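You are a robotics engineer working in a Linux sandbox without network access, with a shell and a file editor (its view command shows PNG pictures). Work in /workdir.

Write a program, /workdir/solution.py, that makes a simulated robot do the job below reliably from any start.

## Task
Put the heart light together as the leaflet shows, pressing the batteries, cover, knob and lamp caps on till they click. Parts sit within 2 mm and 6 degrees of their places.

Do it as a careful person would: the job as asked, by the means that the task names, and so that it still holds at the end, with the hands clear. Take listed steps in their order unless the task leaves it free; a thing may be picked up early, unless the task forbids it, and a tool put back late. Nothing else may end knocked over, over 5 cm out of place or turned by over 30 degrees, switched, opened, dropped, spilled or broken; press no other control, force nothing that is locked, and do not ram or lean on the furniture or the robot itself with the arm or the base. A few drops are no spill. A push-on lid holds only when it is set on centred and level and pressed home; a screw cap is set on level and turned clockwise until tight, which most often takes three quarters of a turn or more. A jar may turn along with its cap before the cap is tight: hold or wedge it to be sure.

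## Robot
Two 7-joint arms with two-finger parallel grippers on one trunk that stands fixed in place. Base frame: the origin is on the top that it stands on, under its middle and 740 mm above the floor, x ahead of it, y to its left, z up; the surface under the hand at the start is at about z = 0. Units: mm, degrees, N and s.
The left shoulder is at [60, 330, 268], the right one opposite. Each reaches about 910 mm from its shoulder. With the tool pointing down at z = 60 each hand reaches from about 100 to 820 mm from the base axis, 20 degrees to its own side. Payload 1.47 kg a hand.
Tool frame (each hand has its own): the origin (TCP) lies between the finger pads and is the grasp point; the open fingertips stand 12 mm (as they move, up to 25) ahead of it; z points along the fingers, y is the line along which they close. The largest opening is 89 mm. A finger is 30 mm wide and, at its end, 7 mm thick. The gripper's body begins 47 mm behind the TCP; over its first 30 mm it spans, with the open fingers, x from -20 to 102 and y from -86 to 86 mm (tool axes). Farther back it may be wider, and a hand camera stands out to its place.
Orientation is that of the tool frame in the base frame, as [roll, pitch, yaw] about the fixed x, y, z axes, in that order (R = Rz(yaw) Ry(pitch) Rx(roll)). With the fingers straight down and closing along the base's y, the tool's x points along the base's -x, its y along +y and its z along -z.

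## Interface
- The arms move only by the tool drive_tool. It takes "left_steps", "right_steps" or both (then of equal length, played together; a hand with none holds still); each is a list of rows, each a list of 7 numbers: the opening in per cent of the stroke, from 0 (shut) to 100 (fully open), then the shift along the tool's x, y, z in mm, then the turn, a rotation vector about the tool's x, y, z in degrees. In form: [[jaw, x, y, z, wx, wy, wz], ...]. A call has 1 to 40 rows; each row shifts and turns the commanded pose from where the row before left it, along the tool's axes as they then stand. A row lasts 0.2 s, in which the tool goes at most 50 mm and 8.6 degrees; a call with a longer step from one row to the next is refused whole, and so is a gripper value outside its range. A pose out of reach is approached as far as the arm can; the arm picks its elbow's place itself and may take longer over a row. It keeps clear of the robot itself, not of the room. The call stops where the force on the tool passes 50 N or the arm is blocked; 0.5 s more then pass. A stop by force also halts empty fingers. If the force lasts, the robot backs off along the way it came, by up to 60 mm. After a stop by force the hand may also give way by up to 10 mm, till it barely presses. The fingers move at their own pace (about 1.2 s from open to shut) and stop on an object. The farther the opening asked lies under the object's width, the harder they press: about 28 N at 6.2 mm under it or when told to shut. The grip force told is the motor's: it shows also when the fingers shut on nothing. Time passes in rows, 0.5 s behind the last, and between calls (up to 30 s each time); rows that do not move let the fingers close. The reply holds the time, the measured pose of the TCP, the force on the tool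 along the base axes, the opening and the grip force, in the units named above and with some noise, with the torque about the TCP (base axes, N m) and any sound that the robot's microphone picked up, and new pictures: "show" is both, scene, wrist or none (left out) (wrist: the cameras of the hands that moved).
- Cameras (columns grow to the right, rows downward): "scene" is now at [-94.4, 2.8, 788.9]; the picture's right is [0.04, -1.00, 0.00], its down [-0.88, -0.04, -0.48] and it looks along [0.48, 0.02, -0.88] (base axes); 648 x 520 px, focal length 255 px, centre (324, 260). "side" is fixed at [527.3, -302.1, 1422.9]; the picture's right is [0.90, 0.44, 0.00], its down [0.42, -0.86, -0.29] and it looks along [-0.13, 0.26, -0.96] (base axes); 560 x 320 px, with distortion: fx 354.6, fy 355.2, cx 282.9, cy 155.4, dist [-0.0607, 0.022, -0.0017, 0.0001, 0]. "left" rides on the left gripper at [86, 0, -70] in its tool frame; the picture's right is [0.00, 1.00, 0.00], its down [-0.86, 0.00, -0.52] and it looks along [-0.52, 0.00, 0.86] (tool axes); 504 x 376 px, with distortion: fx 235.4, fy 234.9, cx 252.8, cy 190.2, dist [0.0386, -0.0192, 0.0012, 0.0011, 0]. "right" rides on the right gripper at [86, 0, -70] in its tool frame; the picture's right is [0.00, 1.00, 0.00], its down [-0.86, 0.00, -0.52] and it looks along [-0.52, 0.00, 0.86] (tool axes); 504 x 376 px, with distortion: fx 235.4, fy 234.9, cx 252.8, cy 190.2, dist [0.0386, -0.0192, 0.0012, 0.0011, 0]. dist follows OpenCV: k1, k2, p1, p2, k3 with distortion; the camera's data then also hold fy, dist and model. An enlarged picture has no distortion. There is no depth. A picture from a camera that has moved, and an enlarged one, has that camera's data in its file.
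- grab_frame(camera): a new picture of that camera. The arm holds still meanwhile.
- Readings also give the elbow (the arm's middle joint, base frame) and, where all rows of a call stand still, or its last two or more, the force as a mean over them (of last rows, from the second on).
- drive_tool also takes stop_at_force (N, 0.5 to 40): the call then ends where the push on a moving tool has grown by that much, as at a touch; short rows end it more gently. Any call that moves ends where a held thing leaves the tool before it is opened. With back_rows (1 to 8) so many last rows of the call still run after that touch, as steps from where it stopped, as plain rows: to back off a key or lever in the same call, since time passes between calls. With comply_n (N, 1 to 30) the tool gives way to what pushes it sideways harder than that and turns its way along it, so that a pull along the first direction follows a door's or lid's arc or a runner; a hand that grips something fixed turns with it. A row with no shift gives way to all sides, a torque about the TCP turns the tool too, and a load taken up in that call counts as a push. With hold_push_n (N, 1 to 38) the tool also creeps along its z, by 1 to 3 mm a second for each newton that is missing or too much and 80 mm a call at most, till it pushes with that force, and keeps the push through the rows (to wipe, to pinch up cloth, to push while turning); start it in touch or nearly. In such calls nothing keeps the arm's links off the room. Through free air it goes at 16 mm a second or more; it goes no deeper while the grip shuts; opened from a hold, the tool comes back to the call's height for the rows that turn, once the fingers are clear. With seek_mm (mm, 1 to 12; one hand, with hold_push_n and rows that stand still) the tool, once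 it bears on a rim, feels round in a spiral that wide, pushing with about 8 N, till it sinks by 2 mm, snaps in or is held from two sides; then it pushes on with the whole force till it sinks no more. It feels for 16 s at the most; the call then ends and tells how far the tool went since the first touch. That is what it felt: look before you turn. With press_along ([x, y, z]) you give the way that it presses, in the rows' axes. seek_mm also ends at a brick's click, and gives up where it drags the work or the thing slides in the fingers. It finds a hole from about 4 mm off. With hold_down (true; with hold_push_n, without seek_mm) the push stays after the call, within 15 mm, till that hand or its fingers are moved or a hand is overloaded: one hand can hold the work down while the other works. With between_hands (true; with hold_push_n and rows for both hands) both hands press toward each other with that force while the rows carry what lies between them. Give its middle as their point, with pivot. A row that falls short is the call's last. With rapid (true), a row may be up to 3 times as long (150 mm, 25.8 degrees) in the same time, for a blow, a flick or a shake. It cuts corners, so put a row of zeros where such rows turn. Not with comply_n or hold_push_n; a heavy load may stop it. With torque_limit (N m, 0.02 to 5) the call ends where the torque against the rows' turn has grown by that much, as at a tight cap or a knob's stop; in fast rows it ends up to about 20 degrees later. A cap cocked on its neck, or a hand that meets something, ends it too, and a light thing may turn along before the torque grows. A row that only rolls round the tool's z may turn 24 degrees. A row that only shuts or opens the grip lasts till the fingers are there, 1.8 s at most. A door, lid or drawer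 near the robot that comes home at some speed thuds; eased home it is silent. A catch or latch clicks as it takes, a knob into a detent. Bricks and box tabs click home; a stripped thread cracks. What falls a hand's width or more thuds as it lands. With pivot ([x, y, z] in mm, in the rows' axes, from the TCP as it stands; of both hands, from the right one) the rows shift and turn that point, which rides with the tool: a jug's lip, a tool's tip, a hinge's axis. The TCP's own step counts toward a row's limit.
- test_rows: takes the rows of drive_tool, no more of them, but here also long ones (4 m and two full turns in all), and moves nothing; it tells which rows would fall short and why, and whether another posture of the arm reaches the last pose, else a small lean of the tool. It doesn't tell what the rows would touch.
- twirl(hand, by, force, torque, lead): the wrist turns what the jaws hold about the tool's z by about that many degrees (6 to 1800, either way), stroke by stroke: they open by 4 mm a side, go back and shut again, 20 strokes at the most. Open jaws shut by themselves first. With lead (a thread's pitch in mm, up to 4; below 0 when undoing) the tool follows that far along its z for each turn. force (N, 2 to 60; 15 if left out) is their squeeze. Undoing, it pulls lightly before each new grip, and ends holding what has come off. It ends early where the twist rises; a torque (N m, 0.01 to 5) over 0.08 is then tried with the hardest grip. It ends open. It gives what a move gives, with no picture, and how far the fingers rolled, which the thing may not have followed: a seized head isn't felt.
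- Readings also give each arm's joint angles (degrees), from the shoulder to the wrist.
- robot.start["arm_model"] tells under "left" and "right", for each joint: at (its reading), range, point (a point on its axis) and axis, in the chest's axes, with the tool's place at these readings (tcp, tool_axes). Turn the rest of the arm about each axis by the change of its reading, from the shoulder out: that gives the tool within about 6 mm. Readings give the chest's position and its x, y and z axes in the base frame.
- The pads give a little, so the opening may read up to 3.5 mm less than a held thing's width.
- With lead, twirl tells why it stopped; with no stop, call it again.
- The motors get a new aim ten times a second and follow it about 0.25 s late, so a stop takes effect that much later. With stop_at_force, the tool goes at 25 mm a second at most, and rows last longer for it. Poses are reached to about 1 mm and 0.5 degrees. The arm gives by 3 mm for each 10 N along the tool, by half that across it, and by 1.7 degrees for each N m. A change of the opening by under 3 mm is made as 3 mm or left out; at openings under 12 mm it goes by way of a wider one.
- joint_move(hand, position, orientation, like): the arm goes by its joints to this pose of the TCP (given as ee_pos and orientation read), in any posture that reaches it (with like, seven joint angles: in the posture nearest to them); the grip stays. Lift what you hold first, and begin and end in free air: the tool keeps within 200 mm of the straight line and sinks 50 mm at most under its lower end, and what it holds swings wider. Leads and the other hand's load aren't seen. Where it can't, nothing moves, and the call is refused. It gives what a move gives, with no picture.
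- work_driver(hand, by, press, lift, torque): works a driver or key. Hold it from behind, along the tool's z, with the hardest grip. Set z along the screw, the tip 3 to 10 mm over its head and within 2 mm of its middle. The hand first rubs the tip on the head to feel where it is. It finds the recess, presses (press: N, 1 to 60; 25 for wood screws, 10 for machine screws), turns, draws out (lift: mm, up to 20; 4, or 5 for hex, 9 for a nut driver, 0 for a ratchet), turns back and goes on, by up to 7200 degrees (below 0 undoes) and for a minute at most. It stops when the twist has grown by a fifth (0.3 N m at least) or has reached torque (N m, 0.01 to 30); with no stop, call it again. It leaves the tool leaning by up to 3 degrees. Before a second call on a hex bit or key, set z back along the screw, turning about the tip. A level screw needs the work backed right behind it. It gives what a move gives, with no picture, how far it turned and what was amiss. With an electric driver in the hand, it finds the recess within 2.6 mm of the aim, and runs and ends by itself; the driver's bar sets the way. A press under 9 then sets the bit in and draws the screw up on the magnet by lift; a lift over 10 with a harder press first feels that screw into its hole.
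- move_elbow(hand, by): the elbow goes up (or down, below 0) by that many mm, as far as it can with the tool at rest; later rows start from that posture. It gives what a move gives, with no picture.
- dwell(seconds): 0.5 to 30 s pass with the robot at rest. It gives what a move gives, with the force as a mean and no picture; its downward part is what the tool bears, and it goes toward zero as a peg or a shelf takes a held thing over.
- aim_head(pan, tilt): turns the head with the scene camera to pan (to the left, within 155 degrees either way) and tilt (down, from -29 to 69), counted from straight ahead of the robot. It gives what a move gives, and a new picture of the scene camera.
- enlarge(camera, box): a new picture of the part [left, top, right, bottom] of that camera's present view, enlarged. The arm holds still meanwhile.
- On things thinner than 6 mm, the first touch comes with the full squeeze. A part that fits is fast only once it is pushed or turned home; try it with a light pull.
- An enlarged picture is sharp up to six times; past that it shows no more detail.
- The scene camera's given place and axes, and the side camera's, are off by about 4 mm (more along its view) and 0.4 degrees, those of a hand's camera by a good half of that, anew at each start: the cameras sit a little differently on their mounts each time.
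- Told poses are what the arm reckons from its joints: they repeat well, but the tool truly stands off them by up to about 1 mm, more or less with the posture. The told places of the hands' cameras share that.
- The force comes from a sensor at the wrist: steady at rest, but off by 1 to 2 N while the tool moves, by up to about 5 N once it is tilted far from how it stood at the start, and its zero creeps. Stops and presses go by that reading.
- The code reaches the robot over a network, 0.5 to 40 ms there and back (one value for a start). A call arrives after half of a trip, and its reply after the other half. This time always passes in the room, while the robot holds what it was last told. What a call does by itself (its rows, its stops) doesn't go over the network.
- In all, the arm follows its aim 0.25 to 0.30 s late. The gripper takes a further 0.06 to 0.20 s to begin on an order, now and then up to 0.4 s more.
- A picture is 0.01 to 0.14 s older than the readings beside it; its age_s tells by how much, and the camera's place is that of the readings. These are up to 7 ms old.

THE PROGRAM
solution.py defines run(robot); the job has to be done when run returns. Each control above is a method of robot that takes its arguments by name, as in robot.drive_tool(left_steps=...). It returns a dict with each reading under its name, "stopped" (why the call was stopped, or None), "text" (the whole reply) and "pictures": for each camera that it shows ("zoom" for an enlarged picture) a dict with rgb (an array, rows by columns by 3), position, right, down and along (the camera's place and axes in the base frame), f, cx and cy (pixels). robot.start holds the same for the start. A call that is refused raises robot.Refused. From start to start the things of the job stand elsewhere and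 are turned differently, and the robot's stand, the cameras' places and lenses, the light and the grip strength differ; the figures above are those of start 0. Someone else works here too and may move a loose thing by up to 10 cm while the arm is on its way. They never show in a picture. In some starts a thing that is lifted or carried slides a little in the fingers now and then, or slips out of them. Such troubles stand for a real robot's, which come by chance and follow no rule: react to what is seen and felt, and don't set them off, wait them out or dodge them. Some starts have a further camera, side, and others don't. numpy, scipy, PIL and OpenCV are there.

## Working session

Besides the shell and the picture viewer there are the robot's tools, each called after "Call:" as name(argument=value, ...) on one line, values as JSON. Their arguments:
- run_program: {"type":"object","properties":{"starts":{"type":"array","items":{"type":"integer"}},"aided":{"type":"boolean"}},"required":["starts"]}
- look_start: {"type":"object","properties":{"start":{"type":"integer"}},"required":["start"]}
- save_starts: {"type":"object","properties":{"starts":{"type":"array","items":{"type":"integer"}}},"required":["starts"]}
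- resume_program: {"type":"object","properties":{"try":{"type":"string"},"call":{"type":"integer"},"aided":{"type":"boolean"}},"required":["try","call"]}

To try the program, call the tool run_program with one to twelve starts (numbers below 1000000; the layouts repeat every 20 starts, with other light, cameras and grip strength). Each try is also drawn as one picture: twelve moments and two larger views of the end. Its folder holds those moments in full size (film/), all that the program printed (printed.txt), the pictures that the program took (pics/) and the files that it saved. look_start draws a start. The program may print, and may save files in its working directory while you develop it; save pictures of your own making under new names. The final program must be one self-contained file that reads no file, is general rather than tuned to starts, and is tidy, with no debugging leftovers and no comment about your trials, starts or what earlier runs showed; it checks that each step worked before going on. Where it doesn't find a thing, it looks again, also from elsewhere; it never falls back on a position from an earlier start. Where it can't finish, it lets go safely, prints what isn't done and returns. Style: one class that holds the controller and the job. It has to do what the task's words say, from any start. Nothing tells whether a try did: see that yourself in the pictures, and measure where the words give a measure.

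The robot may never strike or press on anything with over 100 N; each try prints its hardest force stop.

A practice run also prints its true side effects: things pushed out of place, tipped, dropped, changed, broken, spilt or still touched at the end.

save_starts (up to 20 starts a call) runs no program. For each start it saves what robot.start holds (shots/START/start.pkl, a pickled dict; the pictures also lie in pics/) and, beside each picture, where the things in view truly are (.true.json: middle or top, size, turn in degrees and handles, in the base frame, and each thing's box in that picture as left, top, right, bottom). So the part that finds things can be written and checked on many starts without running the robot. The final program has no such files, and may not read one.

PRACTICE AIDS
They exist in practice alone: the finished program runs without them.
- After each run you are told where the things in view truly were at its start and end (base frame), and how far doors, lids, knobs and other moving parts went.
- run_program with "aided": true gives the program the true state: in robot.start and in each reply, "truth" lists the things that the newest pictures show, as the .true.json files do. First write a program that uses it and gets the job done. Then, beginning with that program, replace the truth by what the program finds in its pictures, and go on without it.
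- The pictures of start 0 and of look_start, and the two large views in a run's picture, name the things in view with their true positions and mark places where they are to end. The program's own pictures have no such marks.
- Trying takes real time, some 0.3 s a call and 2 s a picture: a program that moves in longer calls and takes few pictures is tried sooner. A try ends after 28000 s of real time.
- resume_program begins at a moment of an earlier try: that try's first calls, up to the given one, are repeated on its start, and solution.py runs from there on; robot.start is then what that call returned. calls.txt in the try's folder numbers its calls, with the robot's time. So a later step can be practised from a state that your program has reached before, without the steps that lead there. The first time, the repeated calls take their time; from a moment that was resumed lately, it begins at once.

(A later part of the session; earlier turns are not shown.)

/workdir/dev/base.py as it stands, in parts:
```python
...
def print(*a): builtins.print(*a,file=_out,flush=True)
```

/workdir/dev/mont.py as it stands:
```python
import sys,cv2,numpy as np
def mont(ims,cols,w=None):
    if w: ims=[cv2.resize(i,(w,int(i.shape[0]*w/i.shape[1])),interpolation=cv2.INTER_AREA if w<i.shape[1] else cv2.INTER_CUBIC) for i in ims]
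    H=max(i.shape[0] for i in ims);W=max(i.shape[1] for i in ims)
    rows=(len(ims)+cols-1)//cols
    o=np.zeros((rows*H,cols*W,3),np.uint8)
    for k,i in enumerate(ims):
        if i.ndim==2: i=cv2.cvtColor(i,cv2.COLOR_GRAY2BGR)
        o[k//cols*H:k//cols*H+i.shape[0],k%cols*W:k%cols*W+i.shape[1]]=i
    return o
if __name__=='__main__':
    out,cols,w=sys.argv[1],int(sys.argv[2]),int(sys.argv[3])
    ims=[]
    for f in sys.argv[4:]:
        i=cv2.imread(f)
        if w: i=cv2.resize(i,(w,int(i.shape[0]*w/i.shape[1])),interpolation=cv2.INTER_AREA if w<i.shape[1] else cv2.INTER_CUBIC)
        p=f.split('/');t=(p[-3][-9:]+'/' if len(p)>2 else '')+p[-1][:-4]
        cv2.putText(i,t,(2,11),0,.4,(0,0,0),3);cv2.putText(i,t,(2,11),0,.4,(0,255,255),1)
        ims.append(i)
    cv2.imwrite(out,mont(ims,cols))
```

Call:
run_program(starts=[112,113,114,115,116,117,118,119,120,121,122,123])

```text
start 112: the program ran to its end; ended at 826 s after 578 calls; force stops 0; side effects: none; picture: runs/029_start112/film.png
truly, at the start (base frame, mm): lamp board middle [416.0, -18.0, 21.0], turned -96.0 degrees; red card heart middle [424.0, 243.0, 17.0], turned -91.0 degrees; silver card heart middle [418.0, -275.0, 17.0], turned -90.0 degrees; orange battery middle [315.0, 449.0, 9.0], turned -116.0 degrees; orange battery middle [467.0, 429.0, 11.0], turned 88.0 degrees; pink battery cover middle [510.0, -447.0, 21.0], turned 147.0 degrees; black knob middle [366.0, -464.0, 14.0], turned -52.0 degrees; red lamp cap middle [130.0, 249.0, 10.0], turned -39.0 degrees; red lamp cap middle [270.0, -472.0, 14.0], turned -29.0 degrees; white lamp cap middle [282.0, -198.0, 16.0], turned -100.0 degrees; white lamp cap middle [300.0, -290.0, 16.0], turned -98.0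 degrees; white lamp cap middle [273.0, 341.0, 16.0], turned -91.0 degrees; white lamp cap middle [203.0, 146.0, 10.0], turned -176.0 degrees; yellow lamp cap middle [313.0, 376.0, 16.0], turned -174.0 degrees; yellow lamp cap middle [303.0, -400.0, 16.0], turned 74.0 degrees; yellow lamp cap middle [264.0, 237.0, 16.0], turned 131.0 degrees
truly, at the end (base frame, mm): lamp board middle [416.0, -18.0, 21.0], turned -96.0 degrees; red card heart middle [415.0, -18.0, 25.0], turned -95.0 degrees; silver card heart middle [415.0, -17.0, 30.0], turned -95.0 degrees; orange battery middle [409.0, -17.0, 31.0], turned -95.0 degrees; orange battery middle [435.0, -20.0, 31.0], turned -96.0 degrees; pink battery cover middle [422.0, -18.0, 37.0], turned -96.0 degrees; black knob middle [330.0, -98.0, 33.0], turned 31.0 degrees; red lamp cap middle [339.0, -10.0, 43.0], turned -62.0 degrees; red lamp cap middle [466.0, -23.0, 43.0], turned -129.0 degrees; white lamp cap middle [375.0, -50.0, 43.0], turned -120.0 degrees; white lamp cap middle [460.0, -101.0, 43.0], turned -58.0 degrees; white lamp cap middle [382.0, 22.0, 43.0], turned -131.0 degrees; white lamp cap middle [476.0, 56.0, 43.0], turned -135.0 degrees; yellow lamp cap middle [425.0, 54.0, 43.0], turned 142.0 degrees; yellow lamp cap middle [411.0, -90.0, 43.0], turned 133.0 degrees; yellow lamp cap middle [488.0, -65.0, 43.0], turned 91.0 degrees
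The heart light is put together.

start 113: the program ran to its end; ended at 1027 s after 771 calls; force stops 0; side effects: none; picture: runs/029_start113/film.png
truly, at the start (base frame, mm): lamp board middle [330.0, -18.0, 21.0], turned -87.0 degrees; red card heart middle [369.0, 235.0, 17.0], turned -90.0 degrees; silver card heart middle [368.0, -275.0, 17.0], turned -90.0 degrees; orange battery middle [307.0, 393.0, 11.0], turned 83.0 degrees; orange battery middle [194.0, 385.0, 11.0], turned -144.0 degrees; pink battery cover middle [294.0, -448.0, 21.0], turned -115.0 degrees; black knob middle [472.0, -443.0, 14.0], turned 24.0 degrees; red lamp cap middle [219.0, 192.0, 16.0], turned -64.0 degrees; white lamp cap middle [226.0, -196.0, 16.0], turned 66.0 degrees; white lamp cap middle [394.0, -406.0, 16.0], turned -92.0 degrees; white lamp cap middle [215.0, 330.0, 16.0], turned -90.0 degrees; white lamp cap middle [75.0, 208.0, 10.0], turned 65.0 degrees; yellow lamp cap middle [267.0, 432.0, 14.0], turned 131.0 degrees; yellow lamp cap middle [226.0, -301.0, 16.0], turned 17.0 degrees; yellow lamp cap middle [166.0, 216.0, 10.0], turned -159.0 degrees; yellow lamp cap middle [216.0, -377.0, 16.0], turned 1.0 degrees
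truly, at the end (base frame, mm): lamp board middle [330.0, -17.0, 21.0], turned -87.0 degrees; red card heart middle [328.0, -17.0, 25.0], turned -87.0 degrees; silver card heart middle [329.0, -18.0, 30.0], turned -87.0 degrees; orange battery middle [349.0, -16.0, 31.0], turned -87.0 degrees; orange battery middle [323.0, -18.0, 31.0], turned -87.0 degrees; pink battery cover middle [336.0, -17.0, 37.0], turned -87.0 degrees; black knob middle [257.0, -110.0, 33.0], turned 86.0 degrees; red lamp cap middle [380.0, -15.0, 43.0], turned -164.0 degrees; red lamp cap middle [252.0, -22.0, 43.0], turned 139.0 degrees; white lamp cap middle [290.0, 16.0, 43.0], turned 125.0 degrees; white lamp cap middle [377.0, 64.0, 43.0], turned -31.0 degrees; white lamp cap middle [386.0, -93.0, 43.0], turned -150.0 degrees; white lamp cap middle [294.0, -56.0, 43.0], turned 64.0 degrees; yellow lamp cap middle [404.0, 27.0, 43.0], turned 144.0 degrees; yellow lamp cap middle [408.0, -53.0, 43.0], turned 40.0 degrees; yellow lamp cap middle [328.0, 55.0, 43.0], turned -79.0 degrees
white cap: it is not where it was seen; looking again.
white cap: it is not where it was seen; looking again.
white cap: it is not where it was seen; looking again.
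white cap: it is not where it was seen; looking again.
white cap: it is not where it was seen; looking again.
white cap: it is not where it was seen; looking again.
white cap: it is not where it was seen; looking again.
white cap: it is not where it was seen; looking again.
white cap: it is not where it was seen; looking again.
white cap: it is not where it was seen; looking again.
The heart light is put together.

start 114: the program ran to its end; ended at 875 s after 632 calls; force stops 0; side effects: none; picture: runs/029_start114/film.png
truly, at the start (base frame, mm): lamp board middle [302.0, -122.0, 21.0], turned -5.0 degrees; red card heart middle [378.0, 134.0, 17.0], turned -89.0 degrees; silver card heart middle [364.0, -380.0, 17.0], turned -92.0 degrees; orange battery middle [412.0, 288.0, 11.0], turned 148.0 degrees; orange battery middle [167.0, 285.0, 5.0], turned -90.0 degrees; pink battery cover middle [169.0, -539.0, 20.0], turned -32.0 degrees; black knob middle [416.0, -526.0, 14.0], turned -115.0 degrees; red lamp cap middle [132.0, 164.0, 10.0], turned -93.0 degrees; red lamp cap middle [427.0, -571.0, 16.0], turned -175.0 degrees; white lamp cap middle [213.0, -305.0, 16.0], turned -92.0 degrees; white lamp cap middle [230.0, -512.0, 16.0], turned -68.0 degrees; white lamp cap middle [232.0, 245.0, 16.0], turned 100.0 degrees; white lamp cap middle [96.0, 76.0, 10.0], turned -74.0 degrees; yellow lamp cap middle [257.0, 374.0, 10.0], turned 167.0 degrees; yellow lamp cap middle [210.0, -415.0, 16.0], turned -92.0 degrees; yellow lamp cap middle [239.0, 59.0, 16.0], turned -22.0 degrees
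truly, at the end (base frame, mm): lamp board middle [302.0, -122.0, 21.0], turned -5.0 degrees; red card heart middle [302.0, -124.0, 25.0], turned -5.0 degrees; silver card heart middle [301.0, -124.0, 30.0], turned -5.0 degrees; orange battery middle [304.0, -103.0, 31.0], turned -5.0 degrees; orange battery middle [302.0, -129.0, 31.0], turned -5.0 degrees; pink battery cover middle [303.0, -116.0, 37.0], turned -5.0 degrees; black knob middle [383.0, -208.0, 33.0], turned -55.0 degrees; red lamp cap middle [307.0, -73.0, 43.0], turned -114.0 degrees; red lamp cap middle [295.0, -200.0, 43.0], turned -115.0 degrees; white lamp cap middle [263.0, -157.0, 43.0], turned -65.0 degrees; white lamp cap middle [228.0, -63.0, 43.0], turned 29.0 degrees; white lamp cap middle [386.0, -78.0, 43.0], turned 54.0 degrees; white lamp cap middle [334.0, -163.0, 43.0], turned -95.0 degrees; yellow lamp cap middle [269.0, -43.0, 43.0], turned 145.0 degrees; yellow lamp cap middle [231.0, -114.0, 43.0], turned -12.0 degrees; yellow lamp cap middle [374.0, -127.0, 43.0], turned -42.0 degrees
white cap: it is not where it was seen; looking again.
white cap: it is not where it was seen; looking again.
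The heart light is put together.

start 115: the program ran to its end; ended at 806 s after 569 calls; force stops 0; side effects: none; picture: runs/029_start115/film.png
truly, at the start (base frame, mm): lamp board middle [397.0, -70.0, 21.0], turned -91.0 degrees; red card heart middle [433.0, 194.0, 17.0], turned -90.0 degrees; silver card heart middle [419.0, -339.0, 17.0], turned -87.0 degrees; orange battery middle [355.0, 350.0, 12.0], turned -90.0 degrees; orange battery middle [273.0, 364.0, 11.0], turned 9.0 degrees; pink battery cover middle [280.0, -500.0, 21.0], turned -50.0 degrees; black knob middle [364.0, -524.0, 14.0], turned -97.0 degrees; red lamp cap middle [105.0, 234.0, 10.0], turned -136.0 degrees; red lamp cap middle [494.0, -508.0, 16.0], turned 9.0 degrees; white lamp cap middle [262.0, -376.0, 16.0], turned 19.0 degrees; white lamp cap middle [305.0, -367.0, 16.0], turned 116.0 degrees; white lamp cap middle [279.0, 290.0, 16.0], turned -90.0 degrees; white lamp cap middle [187.0, 121.0, 10.0], turned 97.0 degrees; yellow lamp cap middle [456.0, 350.0, 16.0], turned -3.0 degrees; yellow lamp cap middle [280.0, -423.0, 16.0], turned 76.0 degrees; yellow lamp cap middle [156.0, 177.0, 10.0], turned -120.0 degrees
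truly, at the end (base frame, mm): lamp board middle [397.0, -70.0, 21.0], turned -91.0 degrees; red card heart middle [397.0, -69.0, 25.0], turned -91.0 degrees; silver card heart middle [396.0, -71.0, 30.0], turned -91.0 degrees; orange battery middle [416.0, -70.0, 31.0], turned -91.0 degrees; orange battery middle [390.0, -70.0, 31.0], turned -91.0 degrees; pink battery cover middle [403.0, -70.0, 37.0], turned 89.0 degrees; black knob middle [318.0, -157.0, 33.0], turned -35.0 degrees; red lamp cap middle [319.0, -69.0, 43.0], turned -155.0 degrees; red lamp cap middle [447.0, -71.0, 43.0], turned 29.0 degrees; white lamp cap middle [450.0, 8.0, 43.0], turned 79.0 degrees; white lamp cap middle [448.0, -150.0, 43.0], turned 155.0 degrees; white lamp cap middle [359.0, -105.0, 43.0], turned 151.0 degrees; white lamp cap middle [360.0, -33.0, 43.0], turned 138.0 degrees; yellow lamp cap middle [400.0, 2.0, 43.0], turned -43.0 degrees; yellow lamp cap middle [474.0, -31.0, 43.0], turned 137.0 degrees; yellow lamp cap middle [473.0, -111.0, 43.0], turned -180.0 degrees
The heart light is put together.

start 116: the program ran to its end; ended at 934 s after 661 calls; force stops 0; side effects: none; picture: runs/029_start116/film.png
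truly, at the start (base frame, mm): lamp board middle [396.0, 34.0, 21.0], turned -95.0 degrees; red card heart middle [419.0, 285.0, 17.0], turned -90.0 degrees; silver card heart middle [418.0, -225.0, 17.0], turned -90.0 degrees; orange battery middle [475.0, 422.0, 11.0], turned -13.0 degrees; orange battery middle [373.0, 462.0, 11.0], turned -70.0 degrees; pink battery cover middle [357.0, -383.0, 21.0], turned 171.0 degrees; black knob middle [519.0, -400.0, 14.0], turned -48.0 degrees; red lamp cap middle [195.0, 333.0, 10.0], turned -178.0 degrees; red lamp cap middle [294.0, -366.0, 16.0], turned -15.0 degrees; white lamp cap middle [305.0, -220.0, 16.0], turned -16.0 degrees; white lamp cap middle [296.0, -323.0, 16.0], turned 110.0 degrees; white lamp cap middle [277.0, 393.0, 16.0], turned -66.0 degrees; white lamp cap middle [217.0, 291.0, 10.0], turned 169.0 degrees; yellow lamp cap middle [447.0, 474.0, 16.0], turned 154.0 degrees; yellow lamp cap middle [504.0, -354.0, 16.0], turned 53.0 degrees; yellow lamp cap middle [176.0, 231.0, 10.0], turned 159.0 degrees
truly, at the end (base frame, mm): lamp board middle [396.0, 35.0, 21.0], turned -95.0 degrees; red card heart middle [395.0, 36.0, 25.0], turned -95.0 degrees; silver card heart middle [395.0, 35.0, 30.0], turned -95.0 degrees; orange battery middle [415.0, 33.0, 31.0], turned -95.0 degrees; orange battery middle [389.0, 36.0, 31.0], turned -95.0 degrees; pink battery cover middle [402.0, 35.0, 37.0], turned -95.0 degrees; black knob middle [311.0, -46.0, 33.0], turned 30.0 degrees; red lamp cap middle [318.0, 42.0, 43.0], turned 153.0 degrees; red lamp cap middle [446.0, 31.0, 43.0], turned -75.0 degrees; white lamp cap middle [355.0, 2.0, 43.0], turned 3.0 degrees; white lamp cap middle [441.0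, -48.0, 43.0], turned 149.0 degrees; white lamp cap middle [455.0, 109.0, 43.0], turned -106.0 degrees; white lamp cap middle [361.0, 74.0, 43.0], turned 163.0 degrees; yellow lamp cap middle [392.0, -37.0, 43.0], turned 72.0 degrees; yellow lamp cap middle [475.0, 68.0, 43.0], turned 92.0 degrees; yellow lamp cap middle [404.0, 107.0, 43.0], turned -166.0 degrees
The heart light is put together.

start 117: the program ran to its end; ended at 1008 s after 746 calls; force stops 0; side effects: none; picture: runs/029_start117/film.png
truly, at the start (base frame, mm): lamp board middle [375.0, -9.0, 21.0], turned -94.0 degrees; red card heart middle [369.0, 235.0, 17.0], turned -90.0 degrees; silver card heart middle [368.0, -275.0, 17.0], turned -90.0 degrees; orange battery middle [388.0, 374.0, 11.0], turned -56.0 degrees; orange battery middle [428.0, 388.0, 11.0], turned 94.0 degrees; pink battery cover middle [293.0, -415.0, 21.0], turned -91.0 degrees; black knob middle [418.0, -451.0, 14.0], turned 39.0 degrees; red lamp cap middle [91.0, 218.0, 10.0], turned 114.0 degrees; red lamp cap middle [229.0, -478.0, 13.0], turned -97.0 degrees; white lamp cap middle [215.0, -205.0, 16.0], turned -90.0 degrees; white lamp cap middle [231.0, -407.0, 16.0], turned -129.0 degrees; white lamp cap middle [212.0, 348.0, 16.0], turned 52.0 degrees; white lamp cap middle [135.0, 151.0, 10.0], turned 45.0 degrees; yellow lamp cap middle [259.0, 415.0, 16.0], turned 3.0 degrees; yellow lamp cap middle [215.0, -315.0, 16.0], turned -90.0 degrees; yellow lamp cap middle [167.0, 216.0, 10.0], turned 89.0 degrees
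truly, at the end (base frame, mm): lamp board middle [375.0, -9.0, 21.0], turned -94.0 degrees; red card heart middle [374.0, -8.0, 25.0], turned -94.0 degrees; silver card heart middle [374.0, -9.0, 30.0], turned -94.0 degrees; orange battery middle [394.0, -10.0, 31.0], turned -94.0 degrees; orange battery middle [368.0, -8.0, 31.0], turned -94.0 degrees; pink battery cover middle [381.0, -9.0, 37.0], turned -94.0 degrees; black knob middle [291.0, -91.0, 33.0], turned 98.0 degrees; red lamp cap middle [297.0, -3.0, 43.0], turned 81.0 degrees; red lamp cap middle [425.0, -12.0, 43.0], turned 162.0 degrees; white lamp cap middle [335.0, -42.0, 43.0], turned -130.0 degrees; white lamp cap middle [422.0, -91.0, 43.0], turned -48.0 degrees; white lamp cap middle [432.0, 67.0, 43.0], turned 51.0 degrees; white lamp cap middle [339.0, 30.0, 43.0], turned 87.0 degrees; yellow lamp cap middle [382.0, 63.0, 43.0], turned -57.0 degrees; yellow lamp cap middle [372.0, -81.0, 43.0], turned -70.0 degrees; yellow lamp cap middle [448.0, -54.0, 43.0], turned 45.0 degrees
cover: it is not where it was seen; looking again.
yellow cap: the fingers met something on their way down; looking again.
The heart light is put together.

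start 118: the program ran to its end; ended at 889 s after 662 calls; force stops 0; side effects: none; picture: runs/029_start118/film.png
truly, at the start (base frame, mm): lamp board middle [381.0, 27.0, 21.0], turned -90.0 degrees; red card heart middle [419.0, 285.0, 17.0], turned -90.0 degrees; silver card heart middle [418.0, -225.0, 17.0], turned -90.0 degrees; orange battery middle [335.0, 490.0, 9.0], turned 98.0 degrees; orange battery middle [315.0, 421.0, 11.0], turned 174.0 degrees; pink battery cover middle [331.0, -401.0, 21.0], turned -124.0 degrees; black knob middle [511.0, -366.0, 14.0], turned 109.0 degrees; red lamp cap middle [73.0, 208.0, 10.0], turned 40.0 degrees; red lamp cap middle [403.0, -427.0, 13.0], turned -160.0 degrees; white lamp cap middle [456.0, -354.0, 16.0], turned 84.0 degrees; white lamp cap middle [260.0, -288.0, 16.0], turned 7.0 degrees; white lamp cap middle [265.0, 380.0, 16.0], turned -90.0 degrees; white lamp cap middle [216.0, 292.0, 10.0], turned -66.0 degrees; yellow lamp cap middle [223.0, 427.0, 14.0], turned 97.0 degrees; yellow lamp cap middle [302.0, -216.0, 16.0], turned -101.0 degrees; yellow lamp cap middle [173.0, 239.0, 10.0], turned -49.0 degrees
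truly, at the end (base frame, mm): lamp board middle [381.0, 27.0, 21.0], turned -90.0 degrees; red card heart middle [380.0, 28.0, 25.0], turned -90.0 degrees; silver card heart middle [380.0, 27.0, 30.0], turned -90.0 degrees; orange battery middle [374.0, 27.0, 31.0], turned -90.0 degrees; orange battery middle [400.0, 27.0, 31.0], turned -90.0 degrees; pink battery cover middle [387.0, 27.0, 37.0], turned -90.0 degrees; black knob middle [302.0, -61.0, 33.0], turned 174.0 degrees; red lamp cap middle [303.0, 27.0, 43.0], turned 60.0 degrees; red lamp cap middle [431.0, 27.0, 43.0], turned -59.0 degrees; white lamp cap middle [433.0, 106.0, 43.0], turned 144.0 degrees; white lamp cap middle [343.0, -9.0, 43.0], turned -31.0 degrees; white lamp cap middle [432.0, -52.0, 43.0], turned -93.0 degrees; white lamp cap middle [343.0, 63.0, 43.0], turned -66.0 degrees; yellow lamp cap middle [383.0, 99.0, 43.0], turned 1.0 degrees; yellow lamp cap middle [383.0, -45.0, 43.0], turned -61.0 degrees; yellow lamp cap middle [457.0, 67.0, 43.0], turned -8.0 degrees
knob: it is not where it was seen; looking again.
red cap: the arm was stopped on its way; looking again.
The heart light is put together.

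start 119: the program ran to its end; ended at 887 s after 684 calls; force stops 0; side effects: none; picture: runs/029_start119/film.png
truly, at the start (base frame, mm): lamp board middle [346.0, -30.0, 21.0], turned -91.0 degrees; red card heart middle [369.0, 235.0, 17.0], turned -90.0 degrees; silver card heart middle [368.0, -275.0, 17.0], turned -90.0 degrees; orange battery middle [404.0, 382.0, 11.0], turned -47.0 degrees; orange battery middle [321.0, 412.0, 11.0], turned 54.0 degrees; pink battery cover middle [286.0, -461.0, 21.0], turned 53.0 degrees; black knob middle [451.0, -450.0, 14.0], turned 151.0 degrees; red lamp cap middle [62.0, 232.0, 10.0], turned 169.0 degrees; red lamp cap middle [179.0, -477.0, 13.0], turned -177.0 degrees; white lamp cap middle [249.0, -287.0, 16.0], turned 3.0 degrees; white lamp cap middle [233.0, -380.0, 16.0], turned 116.0 degrees; white lamp cap middle [248.0, 330.0, 16.0], turned 161.0 degrees; white lamp cap middle [161.0, 208.0, 10.0], turned 133.0 degrees; yellow lamp cap middle [213.0, 420.0, 16.0], turned -148.0 degrees; yellow lamp cap middle [215.0, -315.0, 16.0], turned -90.0 degrees; yellow lamp cap middle [212.0, 207.0, 16.0], turned 32.0 degrees
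truly, at the end (base frame, mm): lamp board middle [346.0, -30.0, 21.0], turned -91.0 degrees; red card heart middle [345.0, -30.0, 25.0], turned -91.0 degrees; silver card heart middle [345.0, -31.0, 30.0], turned -91.0 degrees; orange battery middle [365.0, -30.0, 31.0], turned -92.0 degrees; orange battery middle [339.0, -30.0, 31.0], turned -91.0 degrees; pink battery cover middle [352.0, -30.0, 37.0], turned 89.0 degrees; black knob middle [266.0, -116.0, 33.0], turned -148.0 degrees; red lamp cap middle [396.0, -31.0, 43.0], turned 132.0 degrees; red lamp cap middle [268.0, -28.0, 43.0], turned -173.0 degrees; white lamp cap middle [307.0, -65.0, 43.0], turned -57.0 degrees; white lamp cap middle [396.0, -110.0, 43.0], turned 176.0 degrees; white lamp cap middle [400.0, 48.0, 43.0], turned 142.0 degrees; white lamp cap middle [309.0, 7.0, 43.0], turned -87.0 degrees; yellow lamp cap middle [423.0, 8.0, 43.0], turned -121.0 degrees; yellow lamp cap middle [421.0, -72.0, 43.0], turned -122.0 degrees; yellow lamp cap middle [350.0, 42.0, 43.0], turned 11.0 degrees
red cap: it is not where it was seen; looking again.
The heart light is put together.

start 120: the program ran to its end; ended at 884 s after 664 calls; force stops 0; side effects: none; picture: runs/029_start120/film.png
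truly, at the start (base frame, mm): lamp board middle [400.0, 32.0, 21.0], turned -90.0 degrees; red card heart middle [419.0, 285.0, 17.0], turned -90.0 degrees; silver card heart middle [418.0, -225.0, 17.0], turned -90.0 degrees; orange battery middle [436.0, 413.0, 11.0], turned -24.0 degrees; orange battery middle [452.0, 465.0, 11.0], turned -173.0 degrees; pink battery cover middle [345.0, -377.0, 21.0], turned -90.0 degrees; black knob middle [480.0, -365.0, 14.0], turned 37.0 degrees; red lamp cap middle [156.0, 281.0, 10.0], turned 149.0 degrees; red lamp cap middle [271.0, -399.0, 16.0], turned 4.0 degrees; white lamp cap middle [305.0, -141.0, 16.0], turned -95.0 degrees; white lamp cap middle [233.0, -328.0, 16.0], turned 159.0 degrees; white lamp cap middle [218.0, 393.0, 10.0], turned 175.0 degrees; white lamp cap middle [176.0, 337.0, 10.0], turned 173.0 degrees; yellow lamp cap middle [303.0, 447.0, 16.0], turned -117.0 degrees; yellow lamp cap middle [283.0, -208.0, 16.0], turned 138.0 degrees; yellow lamp cap middle [284.0, 344.0, 16.0], turned 1.0 degrees
truly, at the end (base frame, mm): lamp board middle [400.0, 33.0, 21.0], turned -90.0 degrees; red card heart middle [398.0, 33.0, 25.0], turned -90.0 degrees; silver card heart middle [399.0, 32.0, 30.0], turned -89.0 degrees; orange battery middle [419.0, 33.0, 31.0], turned -89.0 degrees; orange battery middle [393.0, 33.0, 31.0], turned -89.0 degrees; pink battery cover middle [406.0, 33.0, 37.0], turned -90.0 degrees; black knob middle [322.0, -56.0, 33.0], turned 78.0 degrees; red lamp cap middle [322.0, 32.0, 43.0], turned 96.0 degrees; red lamp cap middle [450.0, 33.0, 43.0], turned 4.0 degrees; white lamp cap middle [362.0, -4.0, 43.0], turned -115.0 degrees; white lamp cap middle [452.0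, -46.0, 43.0], turned -159.0 degrees; white lamp cap middle [361.0, 68.0, 43.0], turned 145.0 degrees; white lamp cap middle [451.0, 112.0, 43.0], turned 145.0 degrees; yellow lamp cap middle [475.0, 73.0, 43.0], turned -177.0 degrees; yellow lamp cap middle [402.0, -39.0, 43.0], turned 158.0 degrees; yellow lamp cap middle [401.0, 105.0, 43.0], turned -39.0 degrees
The heart light is put together.

start 121: the program ran to its end; ended at 886 s after 621 calls; force stops 0; side effects: none; picture: runs/029_start121/film.png
truly, at the start (base frame, mm): lamp board middle [354.0, -84.0, 21.0], turned -90.0 degrees; red card heart middle [419.0, 185.0, 17.0], turned -90.0 degrees; silver card heart middle [418.0, -325.0, 17.0], turned -90.0 degrees; orange battery middle [369.0, 312.0, 11.0], turned 1.0 degrees; orange battery middle [243.0, 411.0, 5.0], turned -140.0 degrees; pink battery cover middle [373.0, -507.0, 21.0], turned -136.0 degrees; black knob middle [468.0, -494.0, 14.0], turned -95.0 degrees; red lamp cap middle [274.0, 174.0, 16.0], turned 151.0 degrees; red lamp cap middle [286.0, -505.0, 16.0], turned 146.0 degrees; white lamp cap middle [269.0, -381.0, 16.0], turned 41.0 degrees; white lamp cap middle [234.0, -430.0, 16.0], turned 162.0 degrees; white lamp cap middle [265.0, 280.0, 16.0], turned -90.0 degrees; white lamp cap middle [136.0, 105.0, 10.0], turned -13.0 degrees; yellow lamp cap middle [443.0, 327.0, 16.0], turned 3.0 degrees; yellow lamp cap middle [290.0, -440.0, 16.0], turned 84.0 degrees; yellow lamp cap middle [124.0, 175.0, 10.0], turned -131.0 degrees
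truly, at the end (base frame, mm): lamp board middle [354.0, -84.0, 21.0], turned -90.0 degrees; red card heart middle [353.0, -84.0, 25.0], turned -90.0 degrees; silver card heart middle [352.0, -84.0, 30.0], turned -90.0 degrees; orange battery middle [373.0, -84.0, 31.0], turned -90.0 degrees; orange battery middle [347.0, -84.0, 31.0], turned -91.0 degrees; pink battery cover middle [360.0, -84.0, 37.0], turned -90.0 degrees; black knob middle [276.0, -172.0, 33.0], turned -35.0 degrees; red lamp cap middle [404.0, -84.0, 43.0], turned 51.0 degrees; red lamp cap middle [276.0, -84.0, 43.0], turned -119.0 degrees; white lamp cap middle [316.0, -48.0, 43.0], turned -180.0 degrees; white lamp cap middle [406.0, -5.0, 43.0], turned -118.0 degrees; white lamp cap middle [406.0, -163.0, 43.0], turned -135.0 degrees; white lamp cap middle [316.0, -120.0, 43.0], turned -90.0 degrees; yellow lamp cap middle [356.0, -12.0, 43.0], turned -37.0 degrees; yellow lamp cap middle [430.0, -124.0, 43.0], turned 144.0 degrees; yellow lamp cap middle [430.0, -44.0, 43.0], turned -125.0 degrees
white cap: it is not where it was seen; looking again.
The heart light is put together.

start 122: the program ran to its end; ended at 987 s after 745 calls; force stops 0; side effects: none; picture: runs/029_start122/film.png
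truly, at the start (base frame, mm): lamp board middle [253.0, -76.0, 21.0], turned -86.0 degrees; red card heart middle [325.0, 186.0, 17.0], turned -89.0 degrees; silver card heart middle [318.0, -325.0, 17.0], turned -90.0 degrees; orange battery middle [244.0, 339.0, 12.0], turned -89.0 degrees; orange battery middle [387.0, 372.0, 11.0], turned -178.0 degrees; pink battery cover middle [247.0, -531.0, 19.0], turned 118.0 degrees; black knob middle [319.0, -528.0, 8.0], turned -116.0 degrees; red lamp cap middle [83.0, 219.0, 10.0], turned 51.0 degrees; red lamp cap middle [169.0, -514.0, 16.0], turned -2.0 degrees; white lamp cap middle [193.0, -262.0, 16.0], turned 150.0 degrees; white lamp cap middle [160.0, 298.0, 16.0], turned -99.0 degrees; white lamp cap middle [57.0, 148.0, 10.0], turned -165.0 degrees; yellow lamp cap middle [200.0, 352.0, 16.0], turned -62.0 degrees; yellow lamp cap middle [305.0, -463.0, 16.0], turned -104.0 degrees; yellow lamp cap middle [41.0, 205.0, 10.0], turned -130.0 degrees; yellow lamp cap middle [165.0, -310.0, 16.0], turned -90.0 degrees
truly, at the end (base frame, mm): lamp board middle [253.0, -76.0, 21.0], turned -86.0 degrees; red card heart middle [252.0, -76.0, 25.0], turned -86.0 degrees; silver card heart middle [252.0, -76.0, 30.0], turned -86.0 degrees; orange battery middle [246.0, -77.0, 31.0], turned -87.0 degrees; orange battery middle [272.0, -75.0, 31.0], turned -86.0 degrees; pink battery cover middle [259.0, -76.0, 37.0], turned -86.0 degrees; black knob middle [181.0, -169.0, 33.0], turned 44.0 degrees; red lamp cap middle [303.0, -73.0, 43.0], turned -138.0 degrees; red lamp cap middle [175.0, -81.0, 43.0], turned 118.0 degrees; white lamp cap middle [218.0, -115.0, 43.0], turned 156.0 degrees; white lamp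 cap middle [310.0, -151.0, 43.0], turned 63.0 degrees; white lamp cap middle [300.0, 6.0, 43.0], turned -152.0 degrees; white lamp cap middle [213.0, -43.0, 43.0], turned -123.0 degrees; yellow lamp cap middle [326.0, -31.0, 43.0], turned 158.0 degrees; yellow lamp cap middle [332.0, -111.0, 43.0], turned -24.0 degrees; yellow lamp cap middle [250.0, -4.0, 43.0], turned 50.0 degrees
The heart light is put together.

start 123: the program ran to its end; ended at 988 s after 696 calls; force stops 0; side effects: none; picture: runs/029_start123/film.png
truly, at the start (base frame, mm): lamp board middle [359.0, 28.0, 21.0], turned -9.0 degrees; red card heart middle [369.0, 285.0, 17.0], turned -90.0 degrees; silver card heart middle [368.0, -225.0, 17.0], turned -90.0 degrees; orange battery middle [315.0, 447.0, 13.0], turned 9.0 degrees; orange battery middle [408.0, 470.0, 11.0], turned 129.0 degrees; pink battery cover middle [311.0, -380.0, 21.0], turned -63.0 degrees; black knob middle [396.0, -427.0, 8.0], turned 135.0 degrees; red lamp cap middle [86.0, 228.0, 10.0], turned 35.0 degrees; red lamp cap middle [466.0, -468.0, 10.0], turned 13.0 degrees; white lamp cap middle [215.0, -155.0, 16.0], turned -90.0 degrees; white lamp cap middle [244.0, -292.0, 16.0], turned -128.0 degrees; white lamp cap middle [215.0, 380.0, 16.0], turned -90.0 degrees; white lamp cap middle [238.0, 267.0, 16.0], turned 44.0 degrees; yellow lamp cap middle [201.0, 428.0, 16.0], turned -57.0 degrees; yellow lamp cap middle [232.0, -249.0, 16.0], turned 41.0 degrees; yellow lamp cap middle [135.0, 249.0, 10.0], turned -23.0 degrees
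truly, at the end (base frame, mm): lamp board middle [358.0, 28.0, 21.0], turned -10.0 degrees; red card heart middle [358.0, 27.0, 25.0], turned -10.0 degrees; silver card heart middle [358.0, 28.0, 30.0], turned -9.0 degrees; orange battery middle [357.0, 21.0, 31.0], turned -9.0 degrees; orange battery middle [362.0, 47.0, 31.0], turned -9.0 degrees; pink battery cover middle [359.0, 34.0, 37.0], turned -10.0 degrees; black knob middle [432.0, -63.0, 33.0], turned 95.0 degrees; red lamp cap middle [367.0, 77.0, 43.0], turned -4.0 degrees; red lamp cap middle [346.0, -49.0, 43.0], turned 67.0 degrees; white lamp cap middle [445.0, 66.0, 43.0], turned -50.0 degrees; white lamp cap middle [317.0, -4.0, 43.0], turned -141.0 degrees; white lamp cap middle [388.0, -15.0, 43.0], turned -78.0 degrees; white lamp cap middle [289.0, 92.0, 43.0], turned 23.0 degrees; yellow lamp cap middle [332.0, 110.0, 43.0], turned 22.0 degrees; yellow lamp cap middle [288.0, 42.0, 43.0], turned 61.0 degrees; yellow lamp cap middle [410.0, 96.0, 43.0], turned 32.0 degrees
yellow cap: the fingers met something on their way down; looking again.
The heart light is put together.
```

```bash
cd /workdir && cat dev/ends.py && python3 dev/ends.py 29 && ls runs/029_start112 && cat dev/final.py
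```

```text
"""dev/ends.py RUN -> v/a.png : the board in each try's last film frame"""
import sys,glob,cv2,numpy as np
sys.path.insert(0,'/workdir/dev')
from mont import mont
ims=[]
for d in sorted(glob.glob('/workdir/runs/%03d_*'%int(sys.argv[1]))):
    i=cv2.imread(sorted(glob.glob(d+'/film/*'))[-1]);h,s,v=cv2.split(cv2.cvtColor(i,cv2.COLOR_BGR2HSV))
    m=cv2.blur(np.float32((h>150)&(h<174)&(s>50)&(v>120)),(15,15));x,y=cv2.minMaxLoc(m)[3]
    c=cv2.resize(i[max(y-48,0):y+52,max(x-55,0):x+55],(374,340),interpolation=cv2.INTER_CUBIC)
    cv2.putText(c,d.split('start')[1],(4,20),0,.7,(0,255,255),2);ims.append(c)
cv2.imwrite('/workdir/v/a.png',mont(ims,4))
calls.txt
film
film.png
pics
printed.txt
solution.py
"""dev/final.py RUN: last known truth per thing vs. its seat"""
import sys,glob,numpy as np
sys.path.insert(0,'/workdir/dev');sys.path.insert(0,'/workdir')
from replay import *
from main import *
for d in sorted(glob.glob('/workdir/runs/%03d_*'%int(sys.argv[1]))):
    st,calls=pickle.load(open(d+'/calls.pkl','rb'))
    last={};B=None
    for k,(n,a,r) in enumerate(calls):
        if isinstance(r,str): continue
        for t in r.get('truth') or []:
            if t['name']=='lamp board': B=frame((*t['centre'][:2],0))@spin(t['yaw'])
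        for t in r.get('truth') or []:
            if B is None or t['name']=='lamp board': continue
            p=carry(inv(B),t['centre'])
            for j,(name,seat) in enumerate(STEPS):
                if name.split()[0] in t['name'] and t['name'].endswith(name.split()[-1]) and norm(p[:2]-seat[:2])<5: last[j]=(k,t,p)
    print(d[-7:],' '.join('%d:%s/%s'%(j,'-'.join('%d'%z for z in last[j][1]['foot_top_z']),last[j][1]['tilt']) if j in last else '%d:?'%j for j in range(16)))
```

View /workdir/v/a.png

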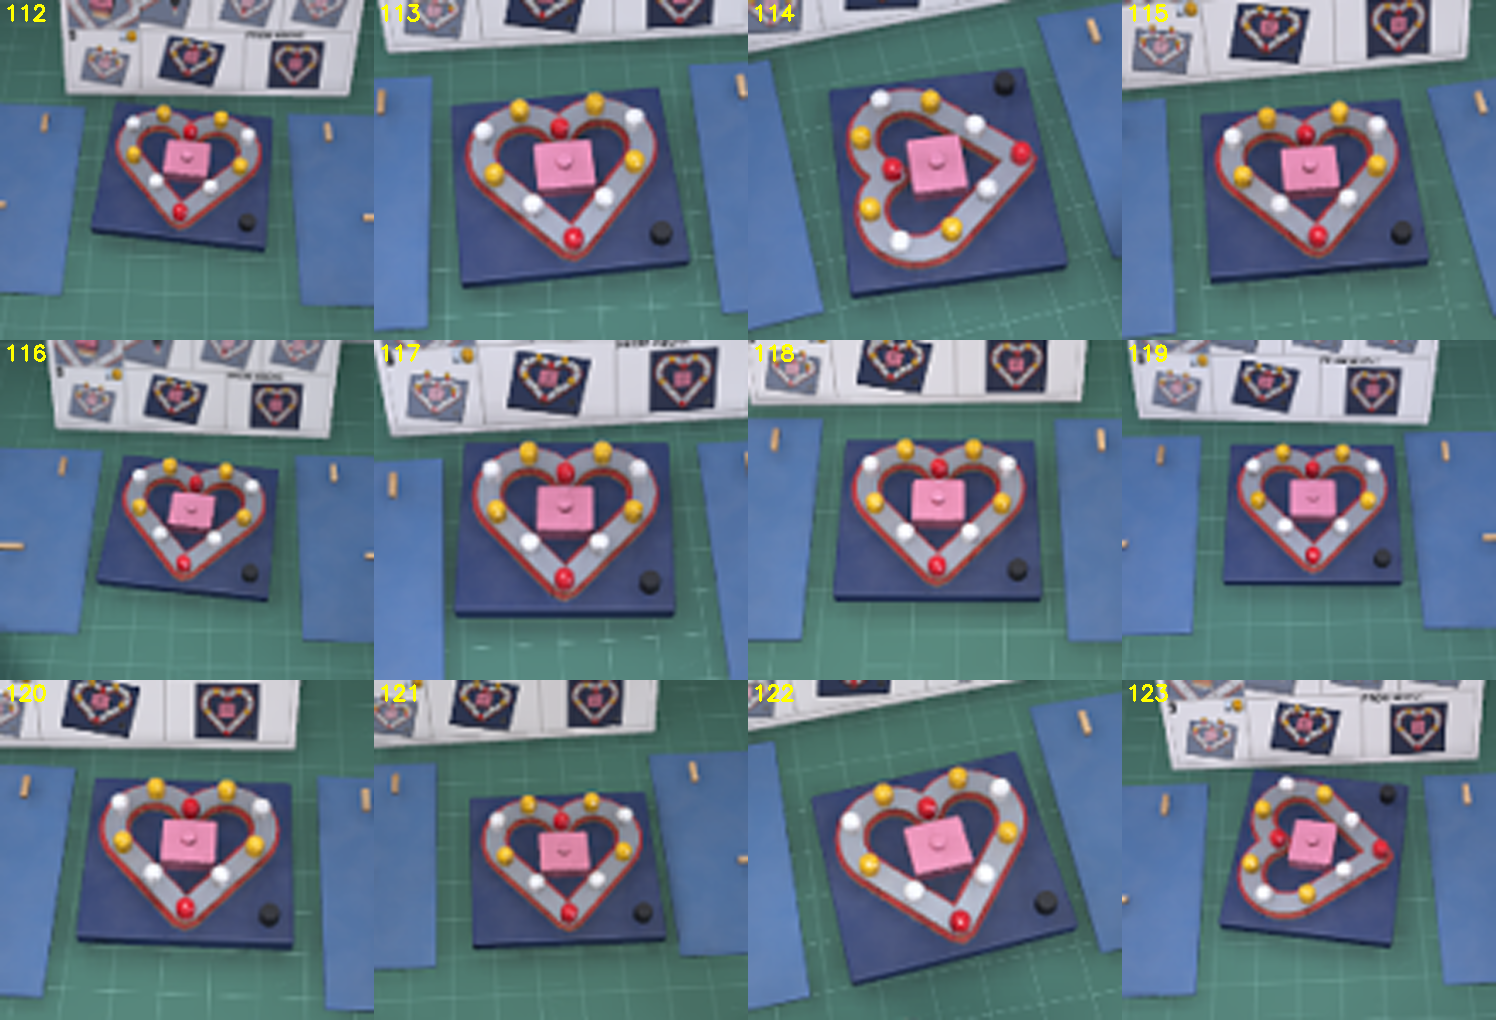

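```bash
cd /workdir && head -c 1500 runs/029_start117/calls.txt; echo; echo ...; for s in 117 118 123; do echo == $s; cat runs/029_start$s/printed.txt; awk '{ $1=""; print }' runs/029_start$s/calls.txt | sed -E 's/[0-9.]+/N/g' | cut -c1-140 | sort | uniq -c | sort -rn | head -14; done
```

```text
1 1.0 s drive_tool
2 4.8 s joint_move
3 5.9 s drive_tool
4 9.4 s joint_move
5 9.4 s enlarge
6 9.7 s enlarge
7 10.4 s enlarge
8 10.9 s enlarge
9 11.6 s test_rows
10 16.5 s drive_tool
11 16.5 s enlarge
12 16.5 s test_rows
13 20.9 s drive_tool
14 22.0 s move_elbow
15 22.0 s enlarge
16 22.1 s test_rows
17 26.4 s drive_tool
18 27.8 s move_elbow
19 27.8 s enlarge
20 29.7 s test_rows
21 36.7 s drive_tool
22 37.7 s move_elbow
23 37.7 s test_rows
24 42.7 s drive_tool
25 42.7 s enlarge
26 42.7 s test_rows
27 47.1 s drive_tool
28 48.7 s move_elbow
29 48.7 s enlarge
30 48.7 s test_rows
31 53.1 s drive_tool
32 53.1 s enlarge
33 55.1 s test_rows
34 55.2 s test_rows
35 63.9 s drive_tool
36 63.9 s enlarge
37 64.1 s enlarge
38 64.3 s test_rows
39 69.0 s drive_tool
40 69.1 s enlarge
41 69.2 s test_rows
42 70.6 s drive_tool
43 73.3 s drive_tool
44 75.0 s drive_tool
45 76.4 s drive_tool
46 77.5 s drive_tool
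47 77.6 s test_rows
48 82.0 s drive_tool
49 82.0 s enlarge
50 82.0 s enlarge
51 83.0 s drive_tool
52 86.8 s drive_tool
53 88.1 s drive_tool
54 89.2 s drive_tool
55 90.0 s drive_tool
56 91.5 s drive_tool
57 93.8 s drive_tool
58 95.6 s drive_tool
59 97.3 s drive_tool
60 99.1 s drive_tool
61 99.8 s drive_tool
62 99.9 s test_rows
63 99.9 s test_rows
64 104.7 s drive_tool
65 104.7 s enlarge
66 104.9 s enlarge
67 105.0 s test_rows
68 109.8 s drive_tool
69 109.8 s enlarge
70 109.9 s test_rows
71 116.1 s drive_tool
72 116.1 s enlarge
73 117.3 s test_rows
74 118.5 s drive_tool
75 121.2 s drive_tool
76
...
== 117
cover: it is not where it was seen; looking again.
yellow cap: the fingers met something on their way down; looking again.
The heart light is put together.
    393  N s drive_tool
    203  N s test_rows
    126  N s enlarge
     22  N s move_elbow
      2  N s joint_move
== 118
knob: it is not where it was seen; looking again.
red cap: the arm was stopped on its way; looking again.
The heart light is put together.
    361  N s drive_tool
    164  N s test_rows
    116  N s enlarge
     19  N s move_elbow
      2  N s joint_move
== 123
yellow cap: the fingers met something on their way down; looking again.
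The heart light is put together.
    382  N s drive_tool
    159  N s test_rows
    124  N s enlarge
     29  N s move_elbow
      2  N s joint_move
```

View /workdir/runs/029_start114/film.png

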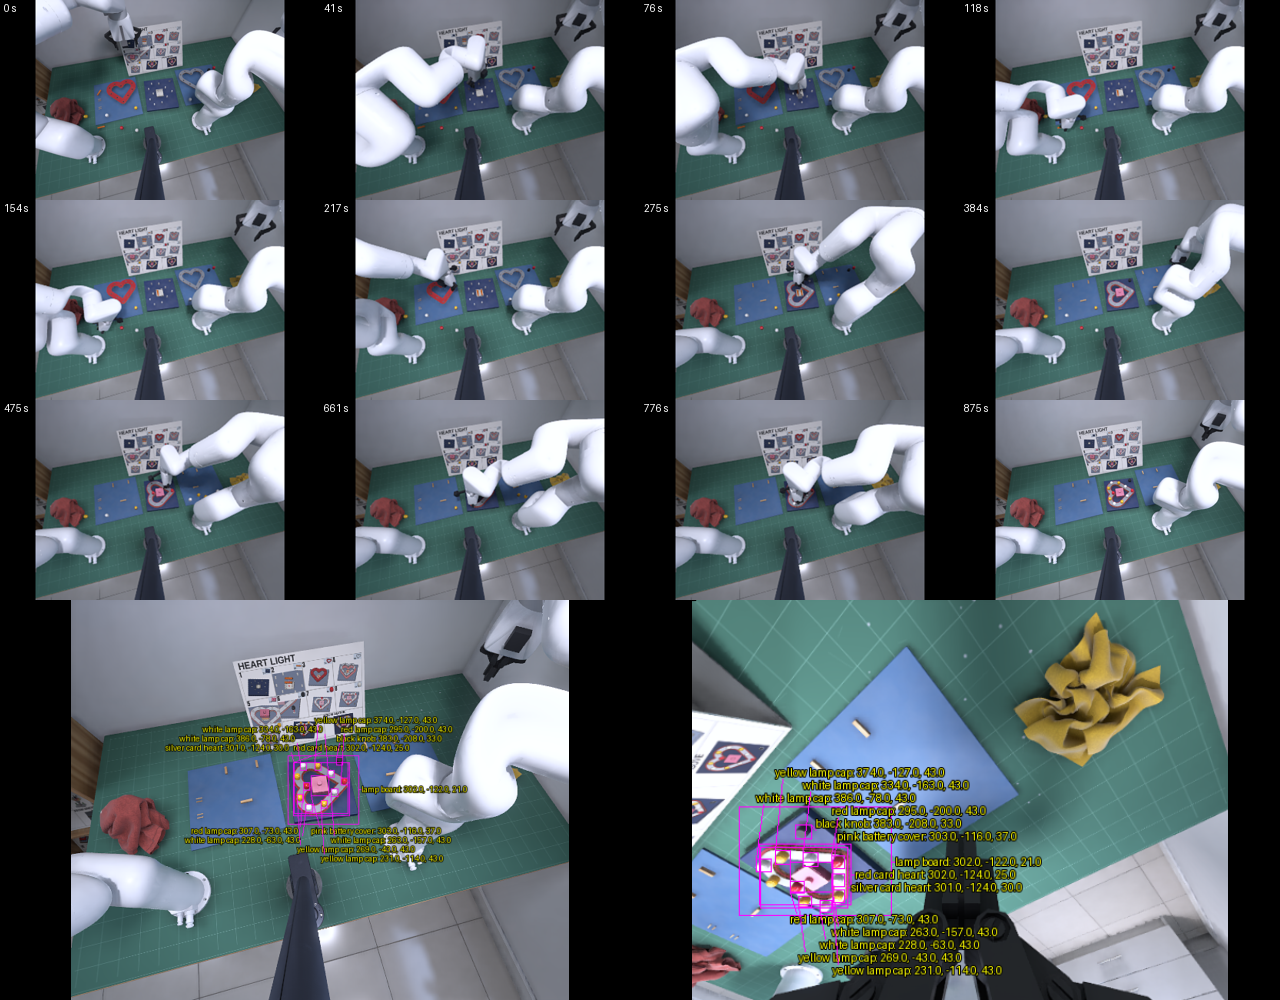

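```bash
cd /workdir && cat dev/x_show.py && sed -n 450,470p runs/027_start101/calls.txt && cp dev/x_show.py solution.py && python3 - <<'E'
for s in (117,118,123):
    L=[l.split() for l in open(f'runs/029_start{s}/calls.txt')]
    seq=''.join({'drive_tool':'d','test_rows':'t','enlarge':'E','move_elbow':'e','joint_move':'J'}[l[3]] for l in L)
    print(s)
    for k in range(0,len(seq),100): print(k+1,seq[k:k+100])
E
```

```text
def _job(robot):
    print('\n'.join(l[:260] for l in robot.start['text'].split('\n') if not l.startswith(('left','chest','head'))))
450 623.5 s test_rows
451 628.1 s drive_tool
452 629.4 s move_elbow
453 629.4 s enlarge
454 629.5 s enlarge
455 630.7 s drive_tool
456 634.5 s drive_tool
457 635.9 s drive_tool
458 637.0 s drive_tool
459 637.8 s drive_tool
460 639.6 s drive_tool
461 641.9 s drive_tool
462 643.7 s drive_tool
463 645.2 s drive_tool
464 646.2 s drive_tool
465 646.5 s test_rows
466 651.5 s drive_tool
467 651.5 s test_rows
468 651.5 s test_rows
469 656.1 s drive_tool
470 657.4 s move_elbow
117
1 dJdJEEEEtdEtdeEtdeEtdetdEtdeEtdEttdEEtdEtdddddtdEEdddddddddddttdEEtdEtdEtdddddtdEEdddddddddddttdEEtd
101 EtdddddtdEEdddddEtdttdEEtdEtdddddtdEEdddddEttdeEEtdEdtdeEttdEEtdeEtdddddtdEEdddddddddddttdEEtdEtdddd
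201 dtdEEdddddddddddttttttdettdEEtdttttdEtdttttttdEtdttttttdEtdttttttddddddEtdddddttdEEtdEtdddddtdEEdddd
301 dddddddtdtttttttttttttttdEEtdttdeEEtdeEtdddddtdEEdddddddddddtdettdEEtdEtdddddtdEEddddddddddddtdttdeE
401 EtdeEtdddddtdEEdddddddddddttdEEtdEtdddddtdEEtdEEddddddddddddtttdettdEEtdttdEtdttdEtdttdEtdttddddddEt
501 dddddttdEEtdEtdddddtdEEdddddddddddttdEEtdEtdddddtdEEdddddddddddtdtttttttdEEtdtttttttdeEtdtttdEtddddd
601 EtdddddttdEEtdEtdddddtdEEdddddddddddttdEEtdEtdddddtdEEdddddddddddtdttdeEEtdeEtdddtdeEttdeEEttdeEtttd
701 ddddEtdeddddttdeEEtdEtdddddtdEEdddddddddddddtd
118
1 dJdJEEEEtdEtdeEtdEtdetdEtdEtdeEttdeEEtdeEtdddddtdEEdddddddddddttdeEEtdEtdddddtdEEdddddddddddttdEEtdE
101 tdddddtdEEdddddEtdettdEEtdEtdddddtdEEdddddEttdeEEtdEtdddddtdEEdddddddddddttdEEtdEdtdEttdEEtdEtdddddt
201 dEEdddddddddddtttttddtdEtttttttdettdEEtdetttttdEEttdEttdddddtdEEdddddddddddttdEEtdEtdddddtdEEddddddd
301 dddddttdettdEEtdEtdddddtdEEdddddddddddtttttttdeEEttttttttdettdEEtdEtdddddEtdddddttdEEtdEtdddddtdEEdd
401 dddddddddtttdEEtdEttdEtdddddtdEEdddddddddddttdEEtdEtdddddtdEEddddddddddddttdeEEtdEtdddddtdEEdddddddd
501 dddttdEEtdEtdddddtdEEdddddddddddtdettdeEEttdeEttdddddEtdeddddttdEEtdEtdddddtdEEdddddddddddtdtttttdEE
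601 ttttttdettdEEtdEtdddddEtdddddttdEEtdEtdddddtdEEdddddddddddddtd
123
1 dJdJEEEEtdEtdEtdEtdetdEtdEtdeEttdEEtdEtdddddtdEEtdEEdddddddddddttdeEEtdEtdddddtdEEdddddddddddttdEEtd
101 EtdddddtdEEdddddEtdettdEEtdEtdddddtdEEdddddEttdeEEtdeEtdddddtdEEdddtdEEdddddddddddttdEEtdEtdeEtddddd
201 tdEEdddddddddddttdEEtdeEtdddddEtdddddttdEEtdEtdddddtdEEdddddddddddttttdettdEEtdettdEtdetttdEtdetttdE
301 tdetttddddddEtdddddttdEEtdEtdddddtdEEddddddddddttdeEEtdEtdddddEtdddddttdEEtdEtdddddtdEEdddddddddddtt
401 dEEtdEtdddddtdEEdddddddddddttdEEtdEtdddddtdEEtdEEdddddddddddtdettdEEtdEtdddddtdEEdddddddddddtdettdEE
501 tdEtdddddtdEEdddddddddddttdeEEtdettdEtdettttdEtdettttdEtdettttddddddEtdddddttdEEtdEtdddddtdEEddddddd
601 ddddttdEEtdEtdddddtdEEdddddddddddttdeEEttdeEttdddtdeEttdeEEtdeEtttdeEttdddddtdeEEddddddddddddtde
```

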